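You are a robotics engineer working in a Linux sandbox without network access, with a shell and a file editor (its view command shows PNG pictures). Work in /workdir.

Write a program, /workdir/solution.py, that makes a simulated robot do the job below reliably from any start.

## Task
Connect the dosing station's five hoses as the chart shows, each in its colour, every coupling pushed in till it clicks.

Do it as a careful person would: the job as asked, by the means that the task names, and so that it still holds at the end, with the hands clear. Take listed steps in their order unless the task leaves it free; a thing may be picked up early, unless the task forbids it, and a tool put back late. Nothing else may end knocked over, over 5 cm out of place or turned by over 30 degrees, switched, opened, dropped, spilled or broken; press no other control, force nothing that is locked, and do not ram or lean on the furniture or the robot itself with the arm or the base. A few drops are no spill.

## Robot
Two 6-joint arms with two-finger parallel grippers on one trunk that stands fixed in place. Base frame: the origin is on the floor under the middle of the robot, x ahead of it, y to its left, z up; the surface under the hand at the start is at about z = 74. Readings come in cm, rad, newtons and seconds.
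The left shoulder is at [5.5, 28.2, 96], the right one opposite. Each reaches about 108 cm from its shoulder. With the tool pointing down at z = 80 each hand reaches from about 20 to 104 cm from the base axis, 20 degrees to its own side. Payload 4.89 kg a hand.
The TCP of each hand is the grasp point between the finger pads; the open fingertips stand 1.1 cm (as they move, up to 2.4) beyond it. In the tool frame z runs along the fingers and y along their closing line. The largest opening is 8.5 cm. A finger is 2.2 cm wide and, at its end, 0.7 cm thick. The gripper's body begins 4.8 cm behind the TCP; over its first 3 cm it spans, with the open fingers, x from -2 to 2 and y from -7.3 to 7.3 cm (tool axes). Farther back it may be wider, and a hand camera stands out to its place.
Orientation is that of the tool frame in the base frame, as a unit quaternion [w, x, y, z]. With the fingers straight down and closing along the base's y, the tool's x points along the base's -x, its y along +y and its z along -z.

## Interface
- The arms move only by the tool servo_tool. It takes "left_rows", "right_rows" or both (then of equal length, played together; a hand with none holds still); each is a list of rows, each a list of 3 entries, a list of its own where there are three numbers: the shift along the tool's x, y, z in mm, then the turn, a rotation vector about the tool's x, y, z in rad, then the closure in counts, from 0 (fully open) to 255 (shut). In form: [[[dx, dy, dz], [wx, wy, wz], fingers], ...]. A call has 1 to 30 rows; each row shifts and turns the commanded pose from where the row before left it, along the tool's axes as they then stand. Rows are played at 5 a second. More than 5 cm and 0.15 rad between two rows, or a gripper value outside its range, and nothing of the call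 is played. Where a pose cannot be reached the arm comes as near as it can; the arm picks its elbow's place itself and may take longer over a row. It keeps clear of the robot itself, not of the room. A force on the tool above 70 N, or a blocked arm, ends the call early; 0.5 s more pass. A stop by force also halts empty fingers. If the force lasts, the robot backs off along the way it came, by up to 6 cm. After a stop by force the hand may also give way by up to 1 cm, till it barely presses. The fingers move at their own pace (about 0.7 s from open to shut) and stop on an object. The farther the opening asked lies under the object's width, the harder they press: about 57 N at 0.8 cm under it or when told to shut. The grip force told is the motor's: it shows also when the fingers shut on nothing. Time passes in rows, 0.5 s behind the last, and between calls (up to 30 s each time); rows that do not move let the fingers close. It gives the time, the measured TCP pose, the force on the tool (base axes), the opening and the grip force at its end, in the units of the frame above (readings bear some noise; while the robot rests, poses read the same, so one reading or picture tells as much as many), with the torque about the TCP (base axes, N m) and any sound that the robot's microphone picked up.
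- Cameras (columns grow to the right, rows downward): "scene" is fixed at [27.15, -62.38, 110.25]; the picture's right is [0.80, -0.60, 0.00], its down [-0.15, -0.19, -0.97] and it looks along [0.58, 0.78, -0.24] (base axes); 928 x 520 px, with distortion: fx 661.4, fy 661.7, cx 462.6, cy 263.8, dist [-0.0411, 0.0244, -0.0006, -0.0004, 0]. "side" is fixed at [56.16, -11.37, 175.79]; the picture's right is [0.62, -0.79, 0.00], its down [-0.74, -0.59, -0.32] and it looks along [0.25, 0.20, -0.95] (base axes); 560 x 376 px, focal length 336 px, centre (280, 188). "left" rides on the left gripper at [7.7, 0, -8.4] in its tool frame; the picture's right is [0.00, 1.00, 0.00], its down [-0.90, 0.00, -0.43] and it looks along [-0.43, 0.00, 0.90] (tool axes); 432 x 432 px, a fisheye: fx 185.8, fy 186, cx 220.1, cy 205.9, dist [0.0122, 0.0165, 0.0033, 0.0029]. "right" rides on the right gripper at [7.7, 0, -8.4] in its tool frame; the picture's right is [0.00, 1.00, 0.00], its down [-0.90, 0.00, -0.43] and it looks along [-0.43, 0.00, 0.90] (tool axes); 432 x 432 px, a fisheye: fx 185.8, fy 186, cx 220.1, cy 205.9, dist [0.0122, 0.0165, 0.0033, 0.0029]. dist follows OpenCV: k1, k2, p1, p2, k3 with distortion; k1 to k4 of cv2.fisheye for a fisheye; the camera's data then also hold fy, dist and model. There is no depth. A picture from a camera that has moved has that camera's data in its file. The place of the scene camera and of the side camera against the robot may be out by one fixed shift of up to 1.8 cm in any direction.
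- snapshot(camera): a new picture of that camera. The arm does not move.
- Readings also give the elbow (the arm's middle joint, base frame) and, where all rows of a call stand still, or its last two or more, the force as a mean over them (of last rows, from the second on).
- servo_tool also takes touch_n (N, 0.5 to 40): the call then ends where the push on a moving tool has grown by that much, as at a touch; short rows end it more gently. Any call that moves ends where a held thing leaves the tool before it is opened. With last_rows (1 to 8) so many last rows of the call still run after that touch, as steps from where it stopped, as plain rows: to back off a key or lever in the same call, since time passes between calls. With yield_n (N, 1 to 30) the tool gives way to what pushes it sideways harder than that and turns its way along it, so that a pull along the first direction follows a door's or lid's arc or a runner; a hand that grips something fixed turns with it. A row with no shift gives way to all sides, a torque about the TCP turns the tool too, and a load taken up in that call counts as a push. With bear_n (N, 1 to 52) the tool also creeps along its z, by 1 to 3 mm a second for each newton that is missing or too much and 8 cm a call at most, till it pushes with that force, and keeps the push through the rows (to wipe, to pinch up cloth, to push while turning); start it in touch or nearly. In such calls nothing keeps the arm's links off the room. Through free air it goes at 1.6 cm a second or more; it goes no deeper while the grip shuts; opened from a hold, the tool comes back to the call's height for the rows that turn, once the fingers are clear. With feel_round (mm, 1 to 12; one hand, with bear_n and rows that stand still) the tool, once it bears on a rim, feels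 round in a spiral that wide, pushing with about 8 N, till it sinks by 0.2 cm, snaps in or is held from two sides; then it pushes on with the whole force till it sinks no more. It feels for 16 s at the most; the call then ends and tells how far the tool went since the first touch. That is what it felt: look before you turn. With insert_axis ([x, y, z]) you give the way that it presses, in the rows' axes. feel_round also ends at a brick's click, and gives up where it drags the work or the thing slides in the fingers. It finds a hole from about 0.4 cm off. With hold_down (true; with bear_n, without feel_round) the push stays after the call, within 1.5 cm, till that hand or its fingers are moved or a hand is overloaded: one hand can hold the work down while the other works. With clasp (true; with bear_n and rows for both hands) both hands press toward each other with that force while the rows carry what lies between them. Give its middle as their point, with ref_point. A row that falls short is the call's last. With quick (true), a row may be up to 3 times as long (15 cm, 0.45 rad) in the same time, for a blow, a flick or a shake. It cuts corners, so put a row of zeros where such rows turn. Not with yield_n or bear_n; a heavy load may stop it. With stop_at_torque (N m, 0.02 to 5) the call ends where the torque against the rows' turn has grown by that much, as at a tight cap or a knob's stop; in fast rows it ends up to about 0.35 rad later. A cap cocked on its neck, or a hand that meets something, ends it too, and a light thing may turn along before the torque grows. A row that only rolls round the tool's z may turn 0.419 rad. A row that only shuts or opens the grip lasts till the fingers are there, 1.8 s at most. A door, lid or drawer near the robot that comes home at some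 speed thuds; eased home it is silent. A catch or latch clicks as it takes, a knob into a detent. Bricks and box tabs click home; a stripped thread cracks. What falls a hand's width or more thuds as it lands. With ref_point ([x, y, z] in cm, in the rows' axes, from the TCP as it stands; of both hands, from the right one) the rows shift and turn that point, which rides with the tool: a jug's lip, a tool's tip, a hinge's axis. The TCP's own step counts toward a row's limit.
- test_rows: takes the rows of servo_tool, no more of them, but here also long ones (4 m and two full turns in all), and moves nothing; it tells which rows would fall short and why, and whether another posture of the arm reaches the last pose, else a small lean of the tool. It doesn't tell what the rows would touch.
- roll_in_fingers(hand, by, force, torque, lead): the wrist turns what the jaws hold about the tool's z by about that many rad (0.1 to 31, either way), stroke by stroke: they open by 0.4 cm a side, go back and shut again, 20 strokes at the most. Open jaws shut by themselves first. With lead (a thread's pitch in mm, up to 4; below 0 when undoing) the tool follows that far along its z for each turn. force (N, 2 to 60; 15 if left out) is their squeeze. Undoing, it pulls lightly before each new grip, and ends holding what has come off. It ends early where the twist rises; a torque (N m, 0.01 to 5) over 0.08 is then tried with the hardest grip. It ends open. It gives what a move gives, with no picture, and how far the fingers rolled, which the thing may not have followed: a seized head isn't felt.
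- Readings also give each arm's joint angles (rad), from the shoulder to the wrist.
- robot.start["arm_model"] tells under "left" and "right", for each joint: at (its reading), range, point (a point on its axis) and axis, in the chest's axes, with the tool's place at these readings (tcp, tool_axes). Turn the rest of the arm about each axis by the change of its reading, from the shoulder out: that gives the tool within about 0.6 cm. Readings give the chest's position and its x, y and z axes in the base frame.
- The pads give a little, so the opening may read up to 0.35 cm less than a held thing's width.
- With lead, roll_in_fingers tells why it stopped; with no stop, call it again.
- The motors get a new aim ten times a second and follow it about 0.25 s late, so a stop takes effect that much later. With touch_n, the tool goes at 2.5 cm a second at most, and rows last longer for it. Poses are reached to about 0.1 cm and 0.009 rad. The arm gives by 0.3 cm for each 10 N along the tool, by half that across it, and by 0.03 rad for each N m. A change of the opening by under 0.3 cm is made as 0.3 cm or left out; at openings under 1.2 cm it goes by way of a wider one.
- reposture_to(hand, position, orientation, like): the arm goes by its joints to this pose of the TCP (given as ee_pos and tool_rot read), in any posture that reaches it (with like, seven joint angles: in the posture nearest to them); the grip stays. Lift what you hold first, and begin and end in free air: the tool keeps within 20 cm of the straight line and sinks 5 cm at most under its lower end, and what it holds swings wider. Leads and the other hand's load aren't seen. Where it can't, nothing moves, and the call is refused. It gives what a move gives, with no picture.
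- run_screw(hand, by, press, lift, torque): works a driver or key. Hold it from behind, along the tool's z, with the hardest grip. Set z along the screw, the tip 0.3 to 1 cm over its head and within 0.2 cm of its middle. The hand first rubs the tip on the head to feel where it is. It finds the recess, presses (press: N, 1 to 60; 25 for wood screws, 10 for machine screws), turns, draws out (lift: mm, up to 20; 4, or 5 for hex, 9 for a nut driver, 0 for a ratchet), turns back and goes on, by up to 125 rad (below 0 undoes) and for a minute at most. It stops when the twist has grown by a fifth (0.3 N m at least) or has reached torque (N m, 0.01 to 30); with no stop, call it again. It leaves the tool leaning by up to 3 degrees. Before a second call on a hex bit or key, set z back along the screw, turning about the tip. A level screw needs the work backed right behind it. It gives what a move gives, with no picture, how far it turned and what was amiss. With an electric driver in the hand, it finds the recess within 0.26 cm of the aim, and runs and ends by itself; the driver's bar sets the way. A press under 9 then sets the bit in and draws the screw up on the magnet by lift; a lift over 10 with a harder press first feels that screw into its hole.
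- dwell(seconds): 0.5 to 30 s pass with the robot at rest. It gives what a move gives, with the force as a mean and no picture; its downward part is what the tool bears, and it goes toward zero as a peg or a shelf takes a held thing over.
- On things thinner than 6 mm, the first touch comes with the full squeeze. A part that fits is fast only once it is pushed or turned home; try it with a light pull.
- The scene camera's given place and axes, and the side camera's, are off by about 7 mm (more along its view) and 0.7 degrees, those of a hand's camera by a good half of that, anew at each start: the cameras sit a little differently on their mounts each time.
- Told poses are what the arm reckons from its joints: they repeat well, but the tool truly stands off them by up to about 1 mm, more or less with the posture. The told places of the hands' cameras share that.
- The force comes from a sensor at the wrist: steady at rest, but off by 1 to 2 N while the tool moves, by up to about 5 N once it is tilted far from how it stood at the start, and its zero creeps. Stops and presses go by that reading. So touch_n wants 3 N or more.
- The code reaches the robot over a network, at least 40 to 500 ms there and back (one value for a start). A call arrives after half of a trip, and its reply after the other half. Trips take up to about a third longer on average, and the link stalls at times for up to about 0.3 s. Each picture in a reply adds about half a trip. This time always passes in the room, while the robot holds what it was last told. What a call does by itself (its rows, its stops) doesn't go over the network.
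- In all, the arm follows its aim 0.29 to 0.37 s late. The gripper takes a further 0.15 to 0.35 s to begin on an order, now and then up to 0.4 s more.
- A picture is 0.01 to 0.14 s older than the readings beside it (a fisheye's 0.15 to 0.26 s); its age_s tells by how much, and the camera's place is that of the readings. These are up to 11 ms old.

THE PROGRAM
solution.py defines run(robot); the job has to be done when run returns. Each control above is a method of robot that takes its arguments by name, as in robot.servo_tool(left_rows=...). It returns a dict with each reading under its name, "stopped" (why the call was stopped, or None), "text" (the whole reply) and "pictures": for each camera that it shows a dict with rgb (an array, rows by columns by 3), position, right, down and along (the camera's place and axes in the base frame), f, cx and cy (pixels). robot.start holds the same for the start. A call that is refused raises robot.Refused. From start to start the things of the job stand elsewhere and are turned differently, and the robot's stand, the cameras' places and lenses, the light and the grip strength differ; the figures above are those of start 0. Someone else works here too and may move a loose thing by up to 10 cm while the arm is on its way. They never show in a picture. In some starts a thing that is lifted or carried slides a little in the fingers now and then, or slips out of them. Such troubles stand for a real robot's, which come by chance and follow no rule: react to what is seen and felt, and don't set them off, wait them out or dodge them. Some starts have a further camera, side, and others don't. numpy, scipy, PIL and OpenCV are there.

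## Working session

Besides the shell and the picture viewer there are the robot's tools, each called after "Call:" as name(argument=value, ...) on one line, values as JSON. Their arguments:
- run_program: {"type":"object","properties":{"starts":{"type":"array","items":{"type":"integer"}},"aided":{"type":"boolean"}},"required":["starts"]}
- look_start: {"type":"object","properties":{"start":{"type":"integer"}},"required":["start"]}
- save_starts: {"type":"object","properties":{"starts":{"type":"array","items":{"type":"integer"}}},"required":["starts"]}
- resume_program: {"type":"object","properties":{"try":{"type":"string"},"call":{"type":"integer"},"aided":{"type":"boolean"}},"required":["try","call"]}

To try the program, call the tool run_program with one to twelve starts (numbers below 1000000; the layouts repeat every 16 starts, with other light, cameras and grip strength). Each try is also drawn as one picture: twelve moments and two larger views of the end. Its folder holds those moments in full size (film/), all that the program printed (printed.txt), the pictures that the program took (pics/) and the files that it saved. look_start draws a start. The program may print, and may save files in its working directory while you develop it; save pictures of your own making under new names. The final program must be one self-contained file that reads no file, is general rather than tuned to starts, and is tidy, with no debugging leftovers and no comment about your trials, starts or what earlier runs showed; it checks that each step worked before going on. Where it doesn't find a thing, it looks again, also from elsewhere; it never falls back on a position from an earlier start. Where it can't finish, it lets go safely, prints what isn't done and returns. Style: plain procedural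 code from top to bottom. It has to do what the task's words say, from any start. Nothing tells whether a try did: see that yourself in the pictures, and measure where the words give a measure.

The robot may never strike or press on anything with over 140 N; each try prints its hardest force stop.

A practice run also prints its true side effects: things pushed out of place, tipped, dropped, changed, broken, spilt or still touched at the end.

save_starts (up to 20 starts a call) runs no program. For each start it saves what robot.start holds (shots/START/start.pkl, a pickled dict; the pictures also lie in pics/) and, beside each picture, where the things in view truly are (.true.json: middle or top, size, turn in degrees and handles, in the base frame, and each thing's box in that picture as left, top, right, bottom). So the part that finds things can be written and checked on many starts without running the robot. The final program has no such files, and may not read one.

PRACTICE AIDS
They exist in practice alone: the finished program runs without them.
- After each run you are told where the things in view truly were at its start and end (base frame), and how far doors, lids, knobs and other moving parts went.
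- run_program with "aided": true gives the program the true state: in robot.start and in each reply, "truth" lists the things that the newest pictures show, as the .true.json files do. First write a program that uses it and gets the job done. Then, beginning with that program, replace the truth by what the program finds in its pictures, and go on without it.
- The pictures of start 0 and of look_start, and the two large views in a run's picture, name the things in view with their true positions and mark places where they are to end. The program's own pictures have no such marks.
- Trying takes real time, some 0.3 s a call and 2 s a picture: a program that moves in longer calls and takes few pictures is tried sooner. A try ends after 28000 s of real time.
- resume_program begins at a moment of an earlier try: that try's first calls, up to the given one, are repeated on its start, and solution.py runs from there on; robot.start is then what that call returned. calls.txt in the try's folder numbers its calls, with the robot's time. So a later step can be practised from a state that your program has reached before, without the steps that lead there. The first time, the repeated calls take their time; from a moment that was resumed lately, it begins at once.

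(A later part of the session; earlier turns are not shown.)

Call:
run_program(starts=[31004,47213,58222,69999,80000,91010,102020,213014,324009,435002,546008,657009])

```text
start 31004: the program ran to its end; ended at 866 s after 520 calls; force stops 0; side effects: none; picture: runs/021_start31004/film.png
truly, at the start (base frame, cm): blue hose middle [61.4, 21.1, 74.4]; blue coupling middle [74.3, 23.6, 74.9], turned -99.0 degrees; blue coupling middle [72.9, 14.7, 74.9], turned -99.0 degrees; pink hose middle [74.4, 19.2, 75.2]; pink coupling middle [87.4, 17.1, 74.9], turned -123.0 degrees; pink coupling middle [82.4, 9.5, 74.9], turned -123.0 degrees; blue hose middle [68.4, 1.7, 74.4]; blue coupling middle [81.3, 3.5, 74.9], turned -101.0 degrees; blue coupling middle [79.8, -4.3, 74.9], turned -97.0 degrees; pink hose middle [62.0, -14.6, 74.4]; pink coupling middle [71.3, -5.6, 74.9], turned -67.0 degrees; pink coupling middle [75.1, -13.3, 74.9], turned -65.0 degrees; green hose middle [64.4, -29.1, 74.4]; green coupling middle [77.1, -25.8, 74.9], turned -96.0 degrees; green coupling middle [76.2, -34.8, 74.9], turned -96.0 degrees
truly, at the end (base frame, cm): blue hose middle [77.6, 19.7, 76.1]; blue coupling middle [89.0, 30.0, 78.0], turned -90.0 degrees; blue coupling middle [89.0, 9.5, 78.0], turned -90.0 degrees; pink hose middle [78.0, 8.3, 76.3]; pink coupling middle [89.0, 20.0, 78.0], turned -89.0 degrees; pink coupling middle [89.0, -2.5, 78.0], turned -91.0 degrees; blue hose middle [78.5, -9.0, 76.4]; blue coupling middle [89.0, 4.0, 78.0], turned -89.0 degrees; blue coupling middle [89.0, -22.0, 78.0], turned -91.0 degrees; pink hose middle [77.5, -17.7, 76.1]; pink coupling middle [89.0, -8.0, 78.0], turned -90.0 degrees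; pink coupling middle [89.0, -27.5, 78.0], turned -91.0 degrees; green hose middle [77.5, -26.4, 76.2]; green coupling middle [89.0, -16.5, 78.0], turned -90.0 degrees; green coupling middle [89.0, -36.5, 78.0], turned -90.0 degrees
All five hoses are connected.

start 47213: the program ran to its end; ended at 879 s after 542 calls; force stops 0; side effects: none; picture: runs/021_start47213/film.png
truly, at the start (base frame, cm): blue hose middle [65.7, 37.1, 74.4]; blue coupling middle [78.6, 34.8, 74.9], turned -120.0 degrees; blue coupling middle [74.0, 27.0, 74.9], turned -120.0 degrees; pink hose middle [61.9, 16.0, 74.4]; pink coupling middle [74.9, 18.0, 74.9], turned -101.0 degrees; pink coupling middle [73.1, 9.2, 74.9], turned -101.0 degrees; blue hose middle [63.7, -4.6, 74.4]; blue coupling middle [74.9, 1.9, 74.9], turned -81.0 degrees; blue coupling middle [76.7, -6.9, 74.9], turned -79.0 degrees; pink hose middle [54.0, -8.5, 74.6]; pink coupling middle [66.1, -4.0, 74.9], turned -90.0 degrees; pink coupling middle [66.5, -12.7, 74.9], turned -90.0 degrees; green hose middle [67.2, -36.5, 74.4]; green coupling middle [76.1, -26.9, 74.9], turned -63.0 degrees; green coupling middle [80.2, -34.9, 74.9], turned -63.0 degrees
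truly, at the end (base frame, cm): blue hose middle [72.6, 19.8, 76.0]; blue coupling middle [84.0, 30.0, 78.0], turned -90.0 degrees; blue coupling middle [84.0, 9.5, 78.0], turned -90.0 degrees; pink hose middle [72.9, 8.8, 76.2]; pink coupling middle [84.0, 20.0, 78.0], turned -89.0 degrees; pink coupling middle [84.0, -2.5, 78.0], turned -91.0 degrees; blue hose middle [73.5, -9.0, 76.3]; blue coupling middle [84.0, 4.0, 78.0], turned -89.0 degrees; blue coupling middle [84.0, -22.0, 78.0], turned -91.0 degrees; pink hose middle [72.5, -17.7, 76.1]; pink coupling middle [84.0, -8.0, 78.0], turned -89.0 degrees; pink coupling middle [84.0, -27.5, 78.0], turned -90.0 degrees; green hose middle [72.5, -26.4, 76.2]; green coupling middle [84.0, -16.5, 78.0], turned -90.0 degrees; green coupling middle [84.0, -36.5, 78.0], turned -90.0 degrees
All five hoses are connected.

start 58222: the program ran to its end; ended at 883 s after 562 calls; force stops 0; side effects: none; picture: runs/021_start58222/film.png
truly, at the start (base frame, cm): blue hose middle [71.6, 21.5, 74.4]; blue coupling middle [81.3, 30.3, 74.9], turned -68.0 degrees; blue coupling middle [84.7, 22.0, 74.9], turned -68.0 degrees; pink hose middle [64.5, -4.1, 74.8]; pink coupling middle [76.2, 2.1, 74.9], turned -79.0 degrees; pink coupling middle [77.0, -5.5, 74.9], turned -76.0 degrees; blue hose middle [65.3, -5.2, 74.6]; blue coupling middle [78.6, -3.0, 74.9], turned -103.0 degrees; blue coupling middle [75.4, -14.9, 74.9], turned -113.0 degrees; pink hose middle [66.5, -17.7, 74.4]; pink coupling middle [79.2, -17.8, 74.9], turned -112.0 degrees; pink coupling middle [77.1, -25.5, 74.9], turned -107.0 degrees; green hose middle [73.2, -25.2, 74.6]; green coupling middle [86.0, -24.0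, 74.9], turned -106.0 degrees; green coupling middle [84.2, -32.8, 74.9], turned -105.0 degrees
truly, at the end (base frame, cm): blue hose middle [77.6, 14.8, 76.1]; blue coupling middle [89.0, 25.0, 78.0], turned -90.0 degrees; blue coupling middle [89.0, 4.5, 78.0], turned -90.0 degrees; pink hose middle [78.0, 3.6, 76.4]; pink coupling middle [89.0, -7.5, 78.0], turned 90.0 degrees; pink coupling middle [89.0, 15.0, 78.0], turned 91.0 degrees; blue hose middle [78.5, -13.9, 76.4]; blue coupling middle [89.0, -1.0, 78.0], turned -89.0 degrees; blue coupling middle [89.0, -27.0, 78.0], turned -91.0 degrees; pink hose middle [77.5, -22.7, 76.1]; pink coupling middle [89.0, -13.0, 78.0], turned -90.0 degrees; pink coupling middle [89.0, -32.5, 78.0], turned -90.0 degrees; green hose middle [77.5, -31.4, 76.3]; green coupling middle [89.0, -21.5, 78.0], turned -90.0 degrees; green coupling middle [89.0, -41.5, 78.0], turned -90.0 degrees
All five hoses are connected.

start 69999: the program ran to its end; ended at 830 s after 516 calls; force stops 0; side effects: none; picture: runs/021_start69999/film.png
truly, at the start (base frame, cm): blue hose middle [55.0, 27.9, 74.4]; blue coupling middle [68.1, 28.5, 74.9], turned -108.0 degrees; blue coupling middle [65.4, 19.9, 74.9], turned -108.0 degrees; pink hose middle [62.9, 8.7, 74.4]; pink coupling middle [74.8, 14.2, 74.9], turned -85.0 degrees; pink coupling middle [75.6, 5.3, 74.9], turned -85.0 degrees; blue hose middle [64.1, -3.9, 74.4]; blue coupling middle [76.9, -1.0, 74.9], turned -97.0 degrees; blue coupling middle [75.7, -9.9, 74.9], turned -97.0 degrees; pink hose middle [68.0, -21.2, 74.4]; pink coupling middle [80.0, -15.9, 74.9], turned -87.0 degrees; pink coupling middle [80.6, -24.8, 74.9],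 turned -84.0 degrees; green hose middle [57.7, -29.6, 74.4]; green coupling middle [70.5, -28.9, 74.9], turned -108.0 degrees; green coupling middle [68.6, -36.9, 74.9], turned -105.0 degrees
truly, at the end (base frame, cm): blue hose middle [72.6, 19.8, 76.1]; blue coupling middle [84.0, 30.0, 78.0], turned -90.0 degrees; blue coupling middle [84.0, 9.5, 78.0], turned -90.0 degrees; pink hose middle [72.9, 8.8, 76.2]; pink coupling middle [84.0, 20.0, 78.0], turned -90.0 degrees; pink coupling middle [84.0, -2.5, 78.0], turned -90.0 degrees; blue hose middle [73.5, -9.0, 76.3]; blue coupling middle [84.0, 4.0, 78.0], turned -89.0 degrees; blue coupling middle [84.0, -22.0, 78.0], turned -91.0 degrees; pink hose middle [72.5, -17.7, 76.1]; pink coupling middle [84.0, -8.0, 78.0], turned -89.0 degrees; pink coupling middle [84.0, -27.5, 78.0], turned -90.0 degrees; green hose middle [72.5, -26.4, 76.3]; green coupling middle [84.0, -16.5, 78.0], turned -90.0 degrees; green coupling middle [84.0, -36.5, 78.0], turned -90.0 degrees
All five hoses are connected.

start 80000: the program ran to its end; ended at 862 s after 518 calls; force stops 0; side effects: none; picture: runs/021_start80000/film.png
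truly, at the start (base frame, cm): blue hose middle [68.9, 25.6, 74.4]; blue coupling middle [77.4, 35.5, 74.9], turned -61.0 degrees; blue coupling middle [81.8, 27.7, 74.9], turned -61.0 degrees; pink hose middle [69.6, 12.1, 74.4]; pink coupling middle [78.1, 22.0, 74.9], turned -60.0 degrees; pink coupling middle [82.5, 14.2, 74.9], turned -61.0 degrees; blue hose middle [77.9, 7.9, 75.0]; blue coupling middle [85.9, -1.6, 74.9], turned -160.0 degrees; blue coupling middle [80.8, -4.7, 74.9], turned -149.0 degrees; pink hose middle [68.3, -11.8, 74.7]; pink coupling middle [80.2, -8.4, 74.9], turned -95.0 degrees; pink coupling middle [80.7, -13.3, 75.6], turned -78.0 degrees; green hose middle [73.6, -15.1, 74.4]; green coupling middle [86.4, -18.2, 74.9], turned -125.0 degrees; green coupling middle [80.6, -26.5, 74.9], turned -128.0 degrees
truly, at the end (base frame, cm): blue hose middle [77.6, 24.8, 76.0]; blue coupling middle [89.0, 35.0, 78.0], turned -90.0 degrees; blue coupling middle [89.0, 14.5, 78.0], turned -90.0 degrees; pink hose middle [77.9, 13.8, 76.1]; pink coupling middle [89.0, 25.0, 78.0], turned -89.0 degrees; pink coupling middle [89.0, 2.5, 78.0], turned -90.0 degrees; blue hose middle [78.5, -4.0, 76.3]; blue coupling middle [89.0, 9.0, 78.0], turned -89.0 degrees; blue coupling middle [89.0, -17.0, 78.0], turned -90.0 degrees; pink hose middle [77.5, -12.7, 76.1]; pink coupling middle [89.0, -3.0, 78.0], turned -90.0 degrees; pink coupling middle [89.0, -22.5, 78.0], turned -90.0 degrees; green hose middle [77.5, -21.4, 76.3]; green coupling middle [89.0, -11.5, 78.0], turned -90.0 degrees; green coupling middle [89.0, -31.5, 78.0], turned -90.0 degrees
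All five hoses are connected.

start 91010: the program ran to its end; ended at 963 s after 567 calls; force stops 0; side effects: none; picture: runs/021_start91010/film.png
truly, at the start (base frame, cm): blue hose middle [62.7, 25.1, 74.6]; blue coupling middle [68.4, 36.2, 74.9], turned -48.0 degrees; blue coupling middle [74.2, 31.5, 74.9], turned -44.0 degrees; pink hose middle [63.6, 18.1, 74.6]; pink coupling middle [76.2, 17.8, 74.9], turned -111.0 degrees; pink coupling middle [74.7, 11.8, 74.9], turned -101.0 degrees; blue hose middle [65.4, 6.5, 74.4]; blue coupling middle [78.5, 5.4, 74.9], turned -115.0 degrees; blue coupling middle [74.7, -2.8, 74.9], turned -115.0 degrees; pink hose middle [59.5, -15.6, 74.4]; pink coupling middle [68.6, -6.1, 74.9], turned -64.0 degrees; pink coupling middle [72.5, -14.2, 74.9], turned -64.0 degrees; green hose middle [66.5, -30.2, 74.4]; green coupling middle [78.4, -24.5, 74.9], turned -85.0 degrees; green coupling middle [79.2, -33.5, 74.9], turned -84.0 degrees
truly, at the end (base frame, cm): blue hose middle [72.7, 24.8, 76.0]; blue coupling middle [84.0, 35.0, 78.0], turned -90.0 degrees; blue coupling middle [84.0, 14.5, 78.0], turned -91.0 degrees; pink hose middle [72.9, 13.7, 76.2]; pink coupling middle [84.0, 25.0, 78.0], turned -89.0 degrees; pink coupling middle [84.0, 2.5, 78.0], turned -91.0 degrees; blue hose middle [73.5, -4.0, 76.3]; blue coupling middle [84.0, 9.0, 78.0], turned -89.0 degrees; blue coupling middle [84.0, -17.0, 78.0], turned -91.0 degrees; pink hose middle [72.5, -12.7, 76.1]; pink coupling middle [84.0, -3.0, 78.0], turned -90.0 degrees; pink coupling middle [84.0, -22.5, 78.0], turned -90.0 degrees; green hose middle [72.5, -21.4, 76.2]; green coupling middle [84.0, -11.5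, 78.0], turned -90.0 degrees; green coupling middle [84.0, -31.5, 78.0], turned -90.0 degrees
All five hoses are connected.

start 102020: the program ran to its end; ended at 913 s after 576 calls; force stops 0; side effects: none; picture: runs/021_start102020/film.png
truly, at the start (base frame, cm): blue hose middle [56.8, 23.2, 74.5]; blue coupling middle [69.8, 22.0, 75.4], turned -116.0 degrees; blue coupling middle [65.6, 13.2, 74.9], turned -119.0 degrees; pink hose middle [67.9, 18.4, 74.4]; pink coupling middle [80.8, 16.2, 74.9], turned -120.0 degrees; pink coupling middle [76.3, 8.4, 74.9], turned -120.0 degrees; blue hose middle [66.3, 0.4, 74.4]; blue coupling middle [79.4, 0.9, 74.9], turned -108.0 degrees; blue coupling middle [76.6, -7.7, 74.9], turned -108.0 degrees; pink hose middle [57.7, -20.1, 74.6]; pink coupling middle [68.8, -13.3, 74.9], turned -77.0 degrees; pink coupling middle [70.3, -20.2, 74.9], turned -70.0 degrees; green hose middle [64.8, -29.6, 74.4]; green coupling middle [77.4, -32.8, 74.9], turned -124.0 degrees; green coupling middle [72.5, -40.3, 74.9], turned -125.0 degrees
truly, at the end (base frame, cm): blue hose middle [72.6, 19.7, 76.0]; blue coupling middle [84.0, 30.0, 78.0], turned -89.0 degrees; blue coupling middle [84.0, 9.5, 78.0], turned -90.0 degrees; pink hose middle [72.9, 8.8, 76.2]; pink coupling middle [84.0, 20.0, 78.0], turned -90.0 degrees; pink coupling middle [84.0, -2.5, 78.0], turned -90.0 degrees; blue hose middle [73.5, -8.9, 76.3]; blue coupling middle [84.0, 4.0, 78.0], turned -90.0 degrees; blue coupling middle [84.0, -22.0, 78.0], turned -91.0 degrees; pink hose middle [72.5, -17.7, 76.1]; pink coupling middle [84.0, -8.0, 78.0], turned -90.0 degrees; pink coupling middle [84.0, -27.5, 78.0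], turned -90.0 degrees; green hose middle [72.5, -26.5, 76.3]; green coupling middle [84.0, -16.5, 78.0], turned -90.0 degrees; green coupling middle [84.0, -36.5, 78.0], turned -90.0 degrees
All five hoses are connected.

start 213014: the program ran to its end; ended at 1037 s after 540 calls; force stops 0; side effects: none; picture: runs/021_start213014/film.png
truly, at the start (base frame, cm): blue hose middle [58.7, 33.9, 74.5]; blue coupling middle [71.4, 30.0, 74.9], turned -127.0 degrees; blue coupling middle [65.5, 22.7, 74.9], turned -129.0 degrees; pink hose middle [67.4, 22.2, 74.4]; pink coupling middle [80.5, 21.2, 74.9], turned -114.0 degrees; pink coupling middle [76.8, 13.0, 74.9], turned -114.0 degrees; blue hose middle [67.0, -7.3, 74.4]; blue coupling middle [77.1, 1.5, 74.9], turned -68.0 degrees; blue coupling middle [79.9, -7.1, 74.9], turned -68.0 degrees; pink hose middle [60.0, -15.5, 74.8]; pink coupling middle [72.1, -18.8, 74.9], turned -125.0 degrees; pink coupling middle [69.4, -24.0, 74.9], turned -114.0 degrees; green hose middle [68.0, -25.3, 74.4]; green coupling middle [81.1, -24.6, 74.9], turned -108.0 degrees; green coupling middle [78.6, -33.3, 74.9], turned -107.0 degrees
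truly, at the end (base frame, cm): blue hose middle [72.6, 19.8, 76.1]; blue coupling middle [84.0, 30.0, 78.0], turned -90.0 degrees; blue coupling middle [84.0, 9.5, 78.0], turned -90.0 degrees; pink hose middle [72.9, 8.8, 76.1]; pink coupling middle [84.0, 20.0, 78.0], turned -89.0 degrees; pink coupling middle [84.0, -2.5, 78.0], turned -90.0 degrees; blue hose middle [73.6, -9.0, 76.1]; blue coupling middle [84.0, 4.0, 78.0], turned -90.0 degrees; blue coupling middle [84.0, -22.0, 78.0], turned -90.0 degrees; pink hose middle [72.5, -17.7, 76.1]; pink coupling middle [84.0, -8.0, 78.0], turned -90.0 degrees; pink coupling middle [84.0, -27.5, 78.0], turned -90.0 degrees; green hose middle [72.5, -26.4, 76.2]; green coupling middle [84.0, -16.5, 78.0], turned -90.0 degrees; green coupling middle [84.0, -36.5, 78.0], turned -90.0 degrees
All five hoses are connected.

start 324009: the program ran to its end; ended at 1061 s after 551 calls; force stops 0; side effects: none; picture: runs/021_start324009/film.png
truly, at the start (base frame, cm): blue hose middle [56.3, 33.2, 74.6]; blue coupling middle [66.6, 41.4, 74.9], turned -71.0 degrees; blue coupling middle [69.4, 32.3, 74.9], turned -73.0 degrees; pink hose middle [62.9, 27.7, 74.4]; pink coupling middle [75.7, 25.0, 74.9], turned -123.0 degrees; pink coupling middle [71.0, 17.2, 74.9], turned -121.0 degrees; blue hose middle [61.8, 9.9, 74.4]; blue coupling middle [74.9, 10.4, 74.9], turned -108.0 degrees; blue coupling middle [72.1, 1.8, 74.9], turned -108.0 degrees; pink hose middle [57.8, -11.7, 74.4]; pink coupling middle [67.6, -2.9, 74.9], turned -68.0 degrees; pink coupling middle [70.9, -11.3, 74.9], turned -68.0 degrees; green hose middle [61.0, -25.7, 74.4]; green coupling middle [72.6, -19.5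, 74.9], turned -82.0 degrees; green coupling middle [73.8, -28.4, 74.9], turned -82.0 degrees
truly, at the end (base frame, cm): blue hose middle [67.6, 29.8, 76.1]; blue coupling middle [79.0, 40.0, 78.0], turned -90.0 degrees; blue coupling middle [79.0, 19.5, 78.0], turned -90.0 degrees; pink hose middle [67.9, 18.8, 76.2]; pink coupling middle [79.0, 30.0, 78.0], turned -90.0 degrees; pink coupling middle [79.0, 7.5, 78.0], turned -90.0 degrees; blue hose middle [68.5, 1.1, 76.3]; blue coupling middle [79.0, 14.0, 78.0], turned -90.0 degrees; blue coupling middle [79.0, -12.0, 78.0], turned -91.0 degrees; pink hose middle [67.5, -7.7, 76.1]; pink coupling middle [79.0, 2.0, 78.0], turned -90.0 degrees; pink coupling middle [79.0, -17.5, 78.0], turned -90.0 degrees; green hose middle [67.5, -16.4, 76.2]; green coupling middle [79.0, -6.5, 78.0], turned -90.0 degrees; green coupling middle [79.0, -26.5, 78.0], turned -90.0 degrees
All five hoses are connected.

start 435002: the program ran to its end; ended at 793 s after 519 calls; force stops 0; side effects: none; picture: runs/021_start435002/film.png
truly, at the start (base frame, cm): blue hose middle [54.1, 41.8, 74.4]; blue coupling middle [66.5, 46.1, 74.9], turned -91.0 degrees; blue coupling middle [66.3, 37.1, 74.9], turned -91.0 degrees; pink hose middle [59.9, 17.9, 74.6]; pink coupling middle [72.3, 21.4, 74.9], turned -94.0 degrees; pink coupling middle [72.2, 14.3, 74.9], turned -87.0 degrees; blue hose middle [60.5, 12.4, 74.7]; blue coupling middle [72.7, 17.3, 74.9], turned -98.0 degrees; blue coupling middle [71.4, 8.5, 74.9], turned -97.0 degrees; pink hose middle [51.5, 6.0, 74.7]; pink coupling middle [64.3, 9.0, 74.9], turned -96.0 degrees; pink coupling middle [63.2, 0.2, 74.9], turned -97.0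 degrees; green hose middle [61.2, -15.7, 74.4]; green coupling middle [73.5, -11.0, 74.9], turned -89.0 degrees; green coupling middle [73.6, -20.0, 74.9], turned -89.0 degrees
truly, at the end (base frame, cm): blue hose middle [67.6, 34.7, 76.1]; blue coupling middle [79.0, 45.0, 78.0], turned -90.0 degrees; blue coupling middle [79.0, 24.5, 78.0], turned -90.0 degrees; pink hose middle [67.9, 23.8, 76.2]; pink coupling middle [79.0, 35.0, 78.0], turned -90.0 degrees; pink coupling middle [79.0, 12.5, 78.0], turned -90.0 degrees; blue hose middle [69.3, 4.9, 76.4]; blue coupling middle [79.0, 19.0, 78.0], turned -90.0 degrees; blue coupling middle [79.0, -7.0, 78.0], turned -90.0 degrees; pink hose middle [67.5, -2.8, 76.1]; pink coupling middle [79.0, 7.0, 78.0], turned -90.0 degrees; pink coupling middle [79.0, -12.5, 78.0], turned -90.0 degrees; green hose middle [67.5, -11.5, 76.2]; green coupling middle [79.0, -1.5, 78.0], turned -90.0 degrees; green coupling middle [79.0, -21.5, 78.0], turned -90.0 degrees
All five hoses are connected.

start 546008: the program ran to its end; ended at 843 s after 522 calls; force stops 0; side effects: none; picture: runs/021_start546008/film.png
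truly, at the start (base frame, cm): blue hose middle [54.2, 44.8, 74.4]; blue coupling middle [67.1, 46.8, 74.9], turned -101.0 degrees; blue coupling middle [65.4, 37.9, 74.9], turned -101.0 degrees; pink hose middle [54.9, 17.3, 74.7]; pink coupling middle [67.4, 21.9, 74.9], turned -90.0 degrees; pink coupling middle [67.0, 11.9, 74.9], turned -94.0 degrees; blue hose middle [60.9, 17.1, 74.4]; blue coupling middle [70.5, 26.1, 74.9], turned -66.0 degrees; blue coupling middle [74.0, 17.8, 74.9], turned -68.0 degrees; pink hose middle [61.5, 8.7, 74.9]; pink coupling middle [73.0, 12.9, 74.9], turned -84.0 degrees; pink coupling middle [73.8, 3.9, 74.9], turned -84.0 degrees; green hose middle [49.3, -19.3, 74.4]; green coupling middle [60.2, -12.0, 74.9], turned -77.0 degrees; green coupling middle [62.3, -20.8, 74.9], turned -76.0 degrees
truly, at the end (base frame, cm): blue hose middle [67.6, 34.8, 76.0]; blue coupling middle [79.0, 45.0, 78.0], turned -90.0 degrees; blue coupling middle [79.0, 24.5, 78.0], turned -90.0 degrees; pink hose middle [67.9, 23.7, 76.2]; pink coupling middle [79.0, 35.0, 78.0], turned -89.0 degrees; pink coupling middle [79.0, 12.5, 78.0], turned -90.0 degrees; blue hose middle [68.5, 6.0, 76.3]; blue coupling middle [79.0, 19.0, 78.0], turned -89.0 degrees; blue coupling middle [79.0, -7.0, 78.0], turned -91.0 degrees; pink hose middle [67.9, -1.5, 76.2]; pink coupling middle [79.0, 7.0, 78.0], turned -89.0 degrees; pink coupling middle [79.0, -12.5, 78.0], turned -90.0 degrees; green hose middle [67.5, -11.5, 76.2]; green coupling middle [79.0, -1.5, 78.0], turned -90.0 degrees; green coupling middle [79.0, -21.5, 78.0], turned -90.0 degrees
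All five hoses are connected.

start 657009: the program ran to its end; ended at 865 s after 515 calls; force stops 0; side effects: none; picture: runs/021_start657009/film.png
truly, at the start (base frame, cm): blue hose middle [50.3, 24.5, 74.4]; blue coupling middle [62.3, 29.8, 74.9], turned -86.0 degrees; blue coupling middle [62.9, 20.8, 74.9], turned -86.0 degrees; pink hose middle [62.8, 15.3, 74.4]; pink coupling middle [74.6, 21.3, 74.9], turned -85.0 degrees; pink coupling middle [75.5, 12.3, 74.9], turned -85.0 degrees; blue hose middle [61.5, -5.2, 74.4]; blue coupling middle [73.7, -0.8, 74.9], turned -88.0 degrees; blue coupling middle [74.0, -9.8, 74.9], turned -88.0 degrees; pink hose middle [52.2, -14.2, 74.4]; pink coupling middle [64.9, -10.8, 74.9], turned -95.0 degrees; pink coupling middle [64.1, -19.8, 74.9], turned -95.0 degrees; green hose middle [53.5, -34.1, 74.4]; green coupling middle [65.7, -29.2, 74.9], turned -88.0 degrees; green coupling middle [66.0, -38.2, 74.9], turned -88.0 degrees
truly, at the end (base frame, cm): blue hose middle [67.6, 19.8, 76.1]; blue coupling middle [79.0, 30.0, 78.0], turned -90.0 degrees; blue coupling middle [79.0, 9.5, 78.0], turned -90.0 degrees; pink hose middle [67.9, 8.6, 76.2]; pink coupling middle [79.0, 20.0, 78.0], turned -89.0 degrees; pink coupling middle [79.0, -2.5, 78.0], turned -90.0 degrees; blue hose middle [68.5, -8.7, 76.3]; blue coupling middle [79.0, 4.0, 78.0], turned -89.0 degrees; blue coupling middle [79.0, -22.0, 78.0], turned -91.0 degrees; pink hose middle [67.5, -17.7, 76.1]; pink coupling middle [79.0, -8.0, 78.0], turned -90.0 degrees; pink coupling middle [79.0, -27.5, 78.0], turned -90.0 degrees; green hose middle [67.5, -26.4, 76.2]; green coupling middle [79.0, -16.5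, 78.0], turned -90.0 degrees; green coupling middle [79.0, -36.5, 78.0], turned -90.0 degrees
All five hoses are connected.
```

```bash
cd /workdir && md5sum solution.py clean_v4.py && python3 -m py_compile solution.py && wc -l solution.py && grep -nE "open\(|pickle|imwrite|\.save\(|truth" solution.py; ls runs/021 | head -40; ls runs | tail -5
```

```text
ced2a5f6761256dbc3f7baaa907eeb55  solution.py
ced2a5f6761256dbc3f7baaa907eeb55  clean_v4.py
1253 solution.py
021_start58222
021_start657009
021_start69999
021_start80000
021_start91010ls: cannot access 'runs/021': No such file or directory
```

```bash
cd /workdir && ls -d runs/021* && ls runs/021_start31004 && for d in runs/021*; do echo "== $d"; cat $d/printed.txt | tail -5; done; ls runs/*.png 2>/dev/null | tail
```

```text
runs/021_start102020
runs/021_start213014
runs/021_start31004
runs/021_start324009
runs/021_start435002
runs/021_start47213
runs/021_start546008
runs/021_start58222
runs/021_start657009
runs/021_start69999
runs/021_start80000
runs/021_start91010
calls.txt
film
film.png
pics
printed.txt
solution.py
== runs/021_start102020
All five hoses are connected.
== runs/021_start213014
All five hoses are connected.
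== runs/021_start31004
All five hoses are connected.
== runs/021_start324009
All five hoses are connected.
== runs/021_start435002
All five hoses are connected.
== runs/021_start47213
All five hoses are connected.
== runs/021_start546008
All five hoses are connected.
== runs/021_start58222
All five hoses are connected.
== runs/021_start657009
All five hoses are connected.
== runs/021_start69999
All five hoses are connected.
== runs/021_start80000
All five hoses are connected.
== runs/021_start91010
All five hoses are connected.
```

View /workdir/runs/021_start657009/film.png

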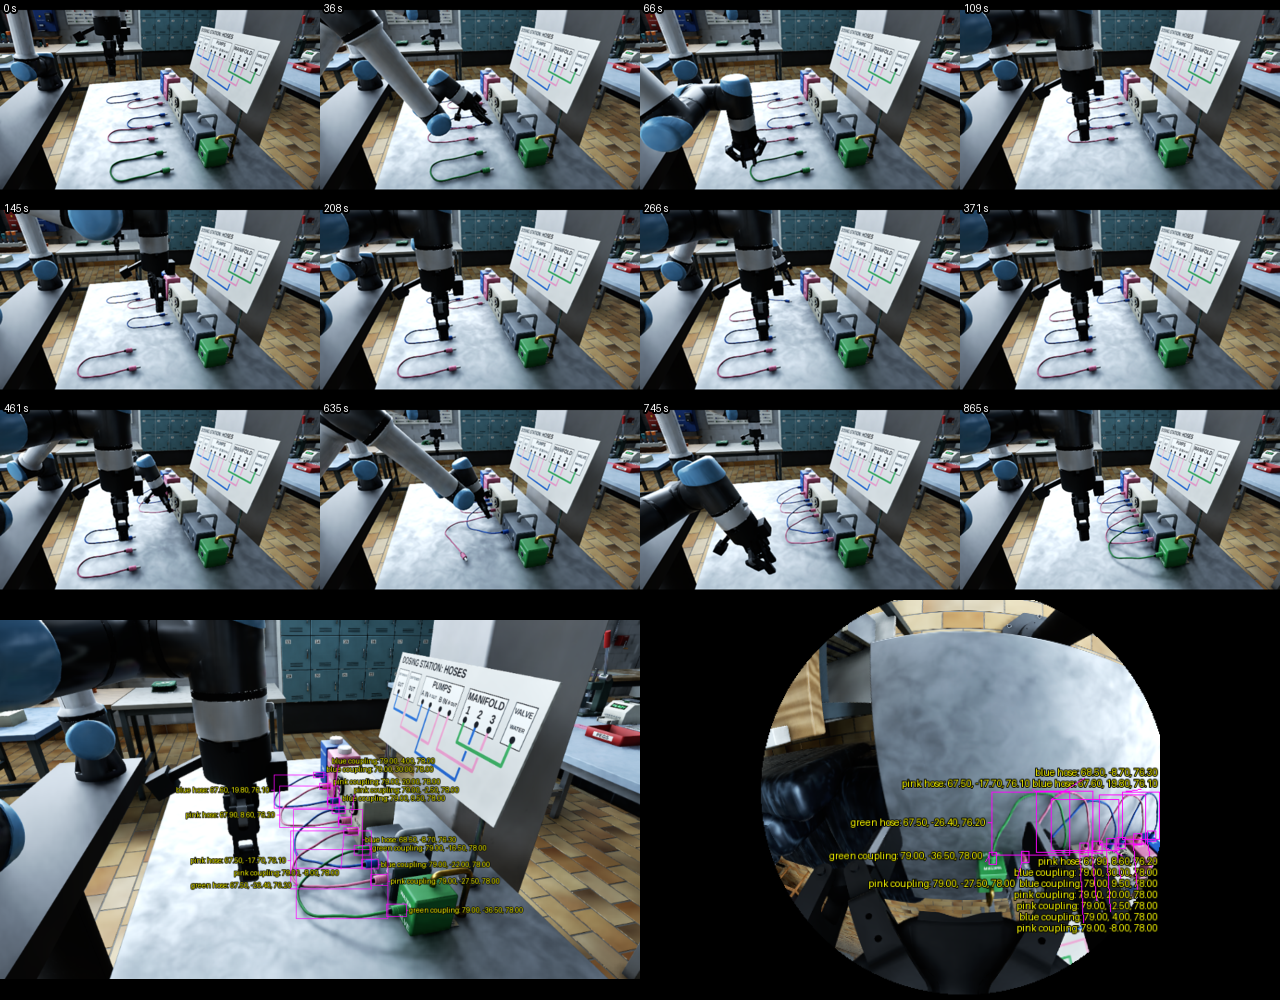

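```bash
cd /workdir && md5sum runs/021*/solution.py | awk '{print $1}' | sort | uniq -c
```

```text
     12 ced2a5f6761256dbc3f7baaa907eeb55
```

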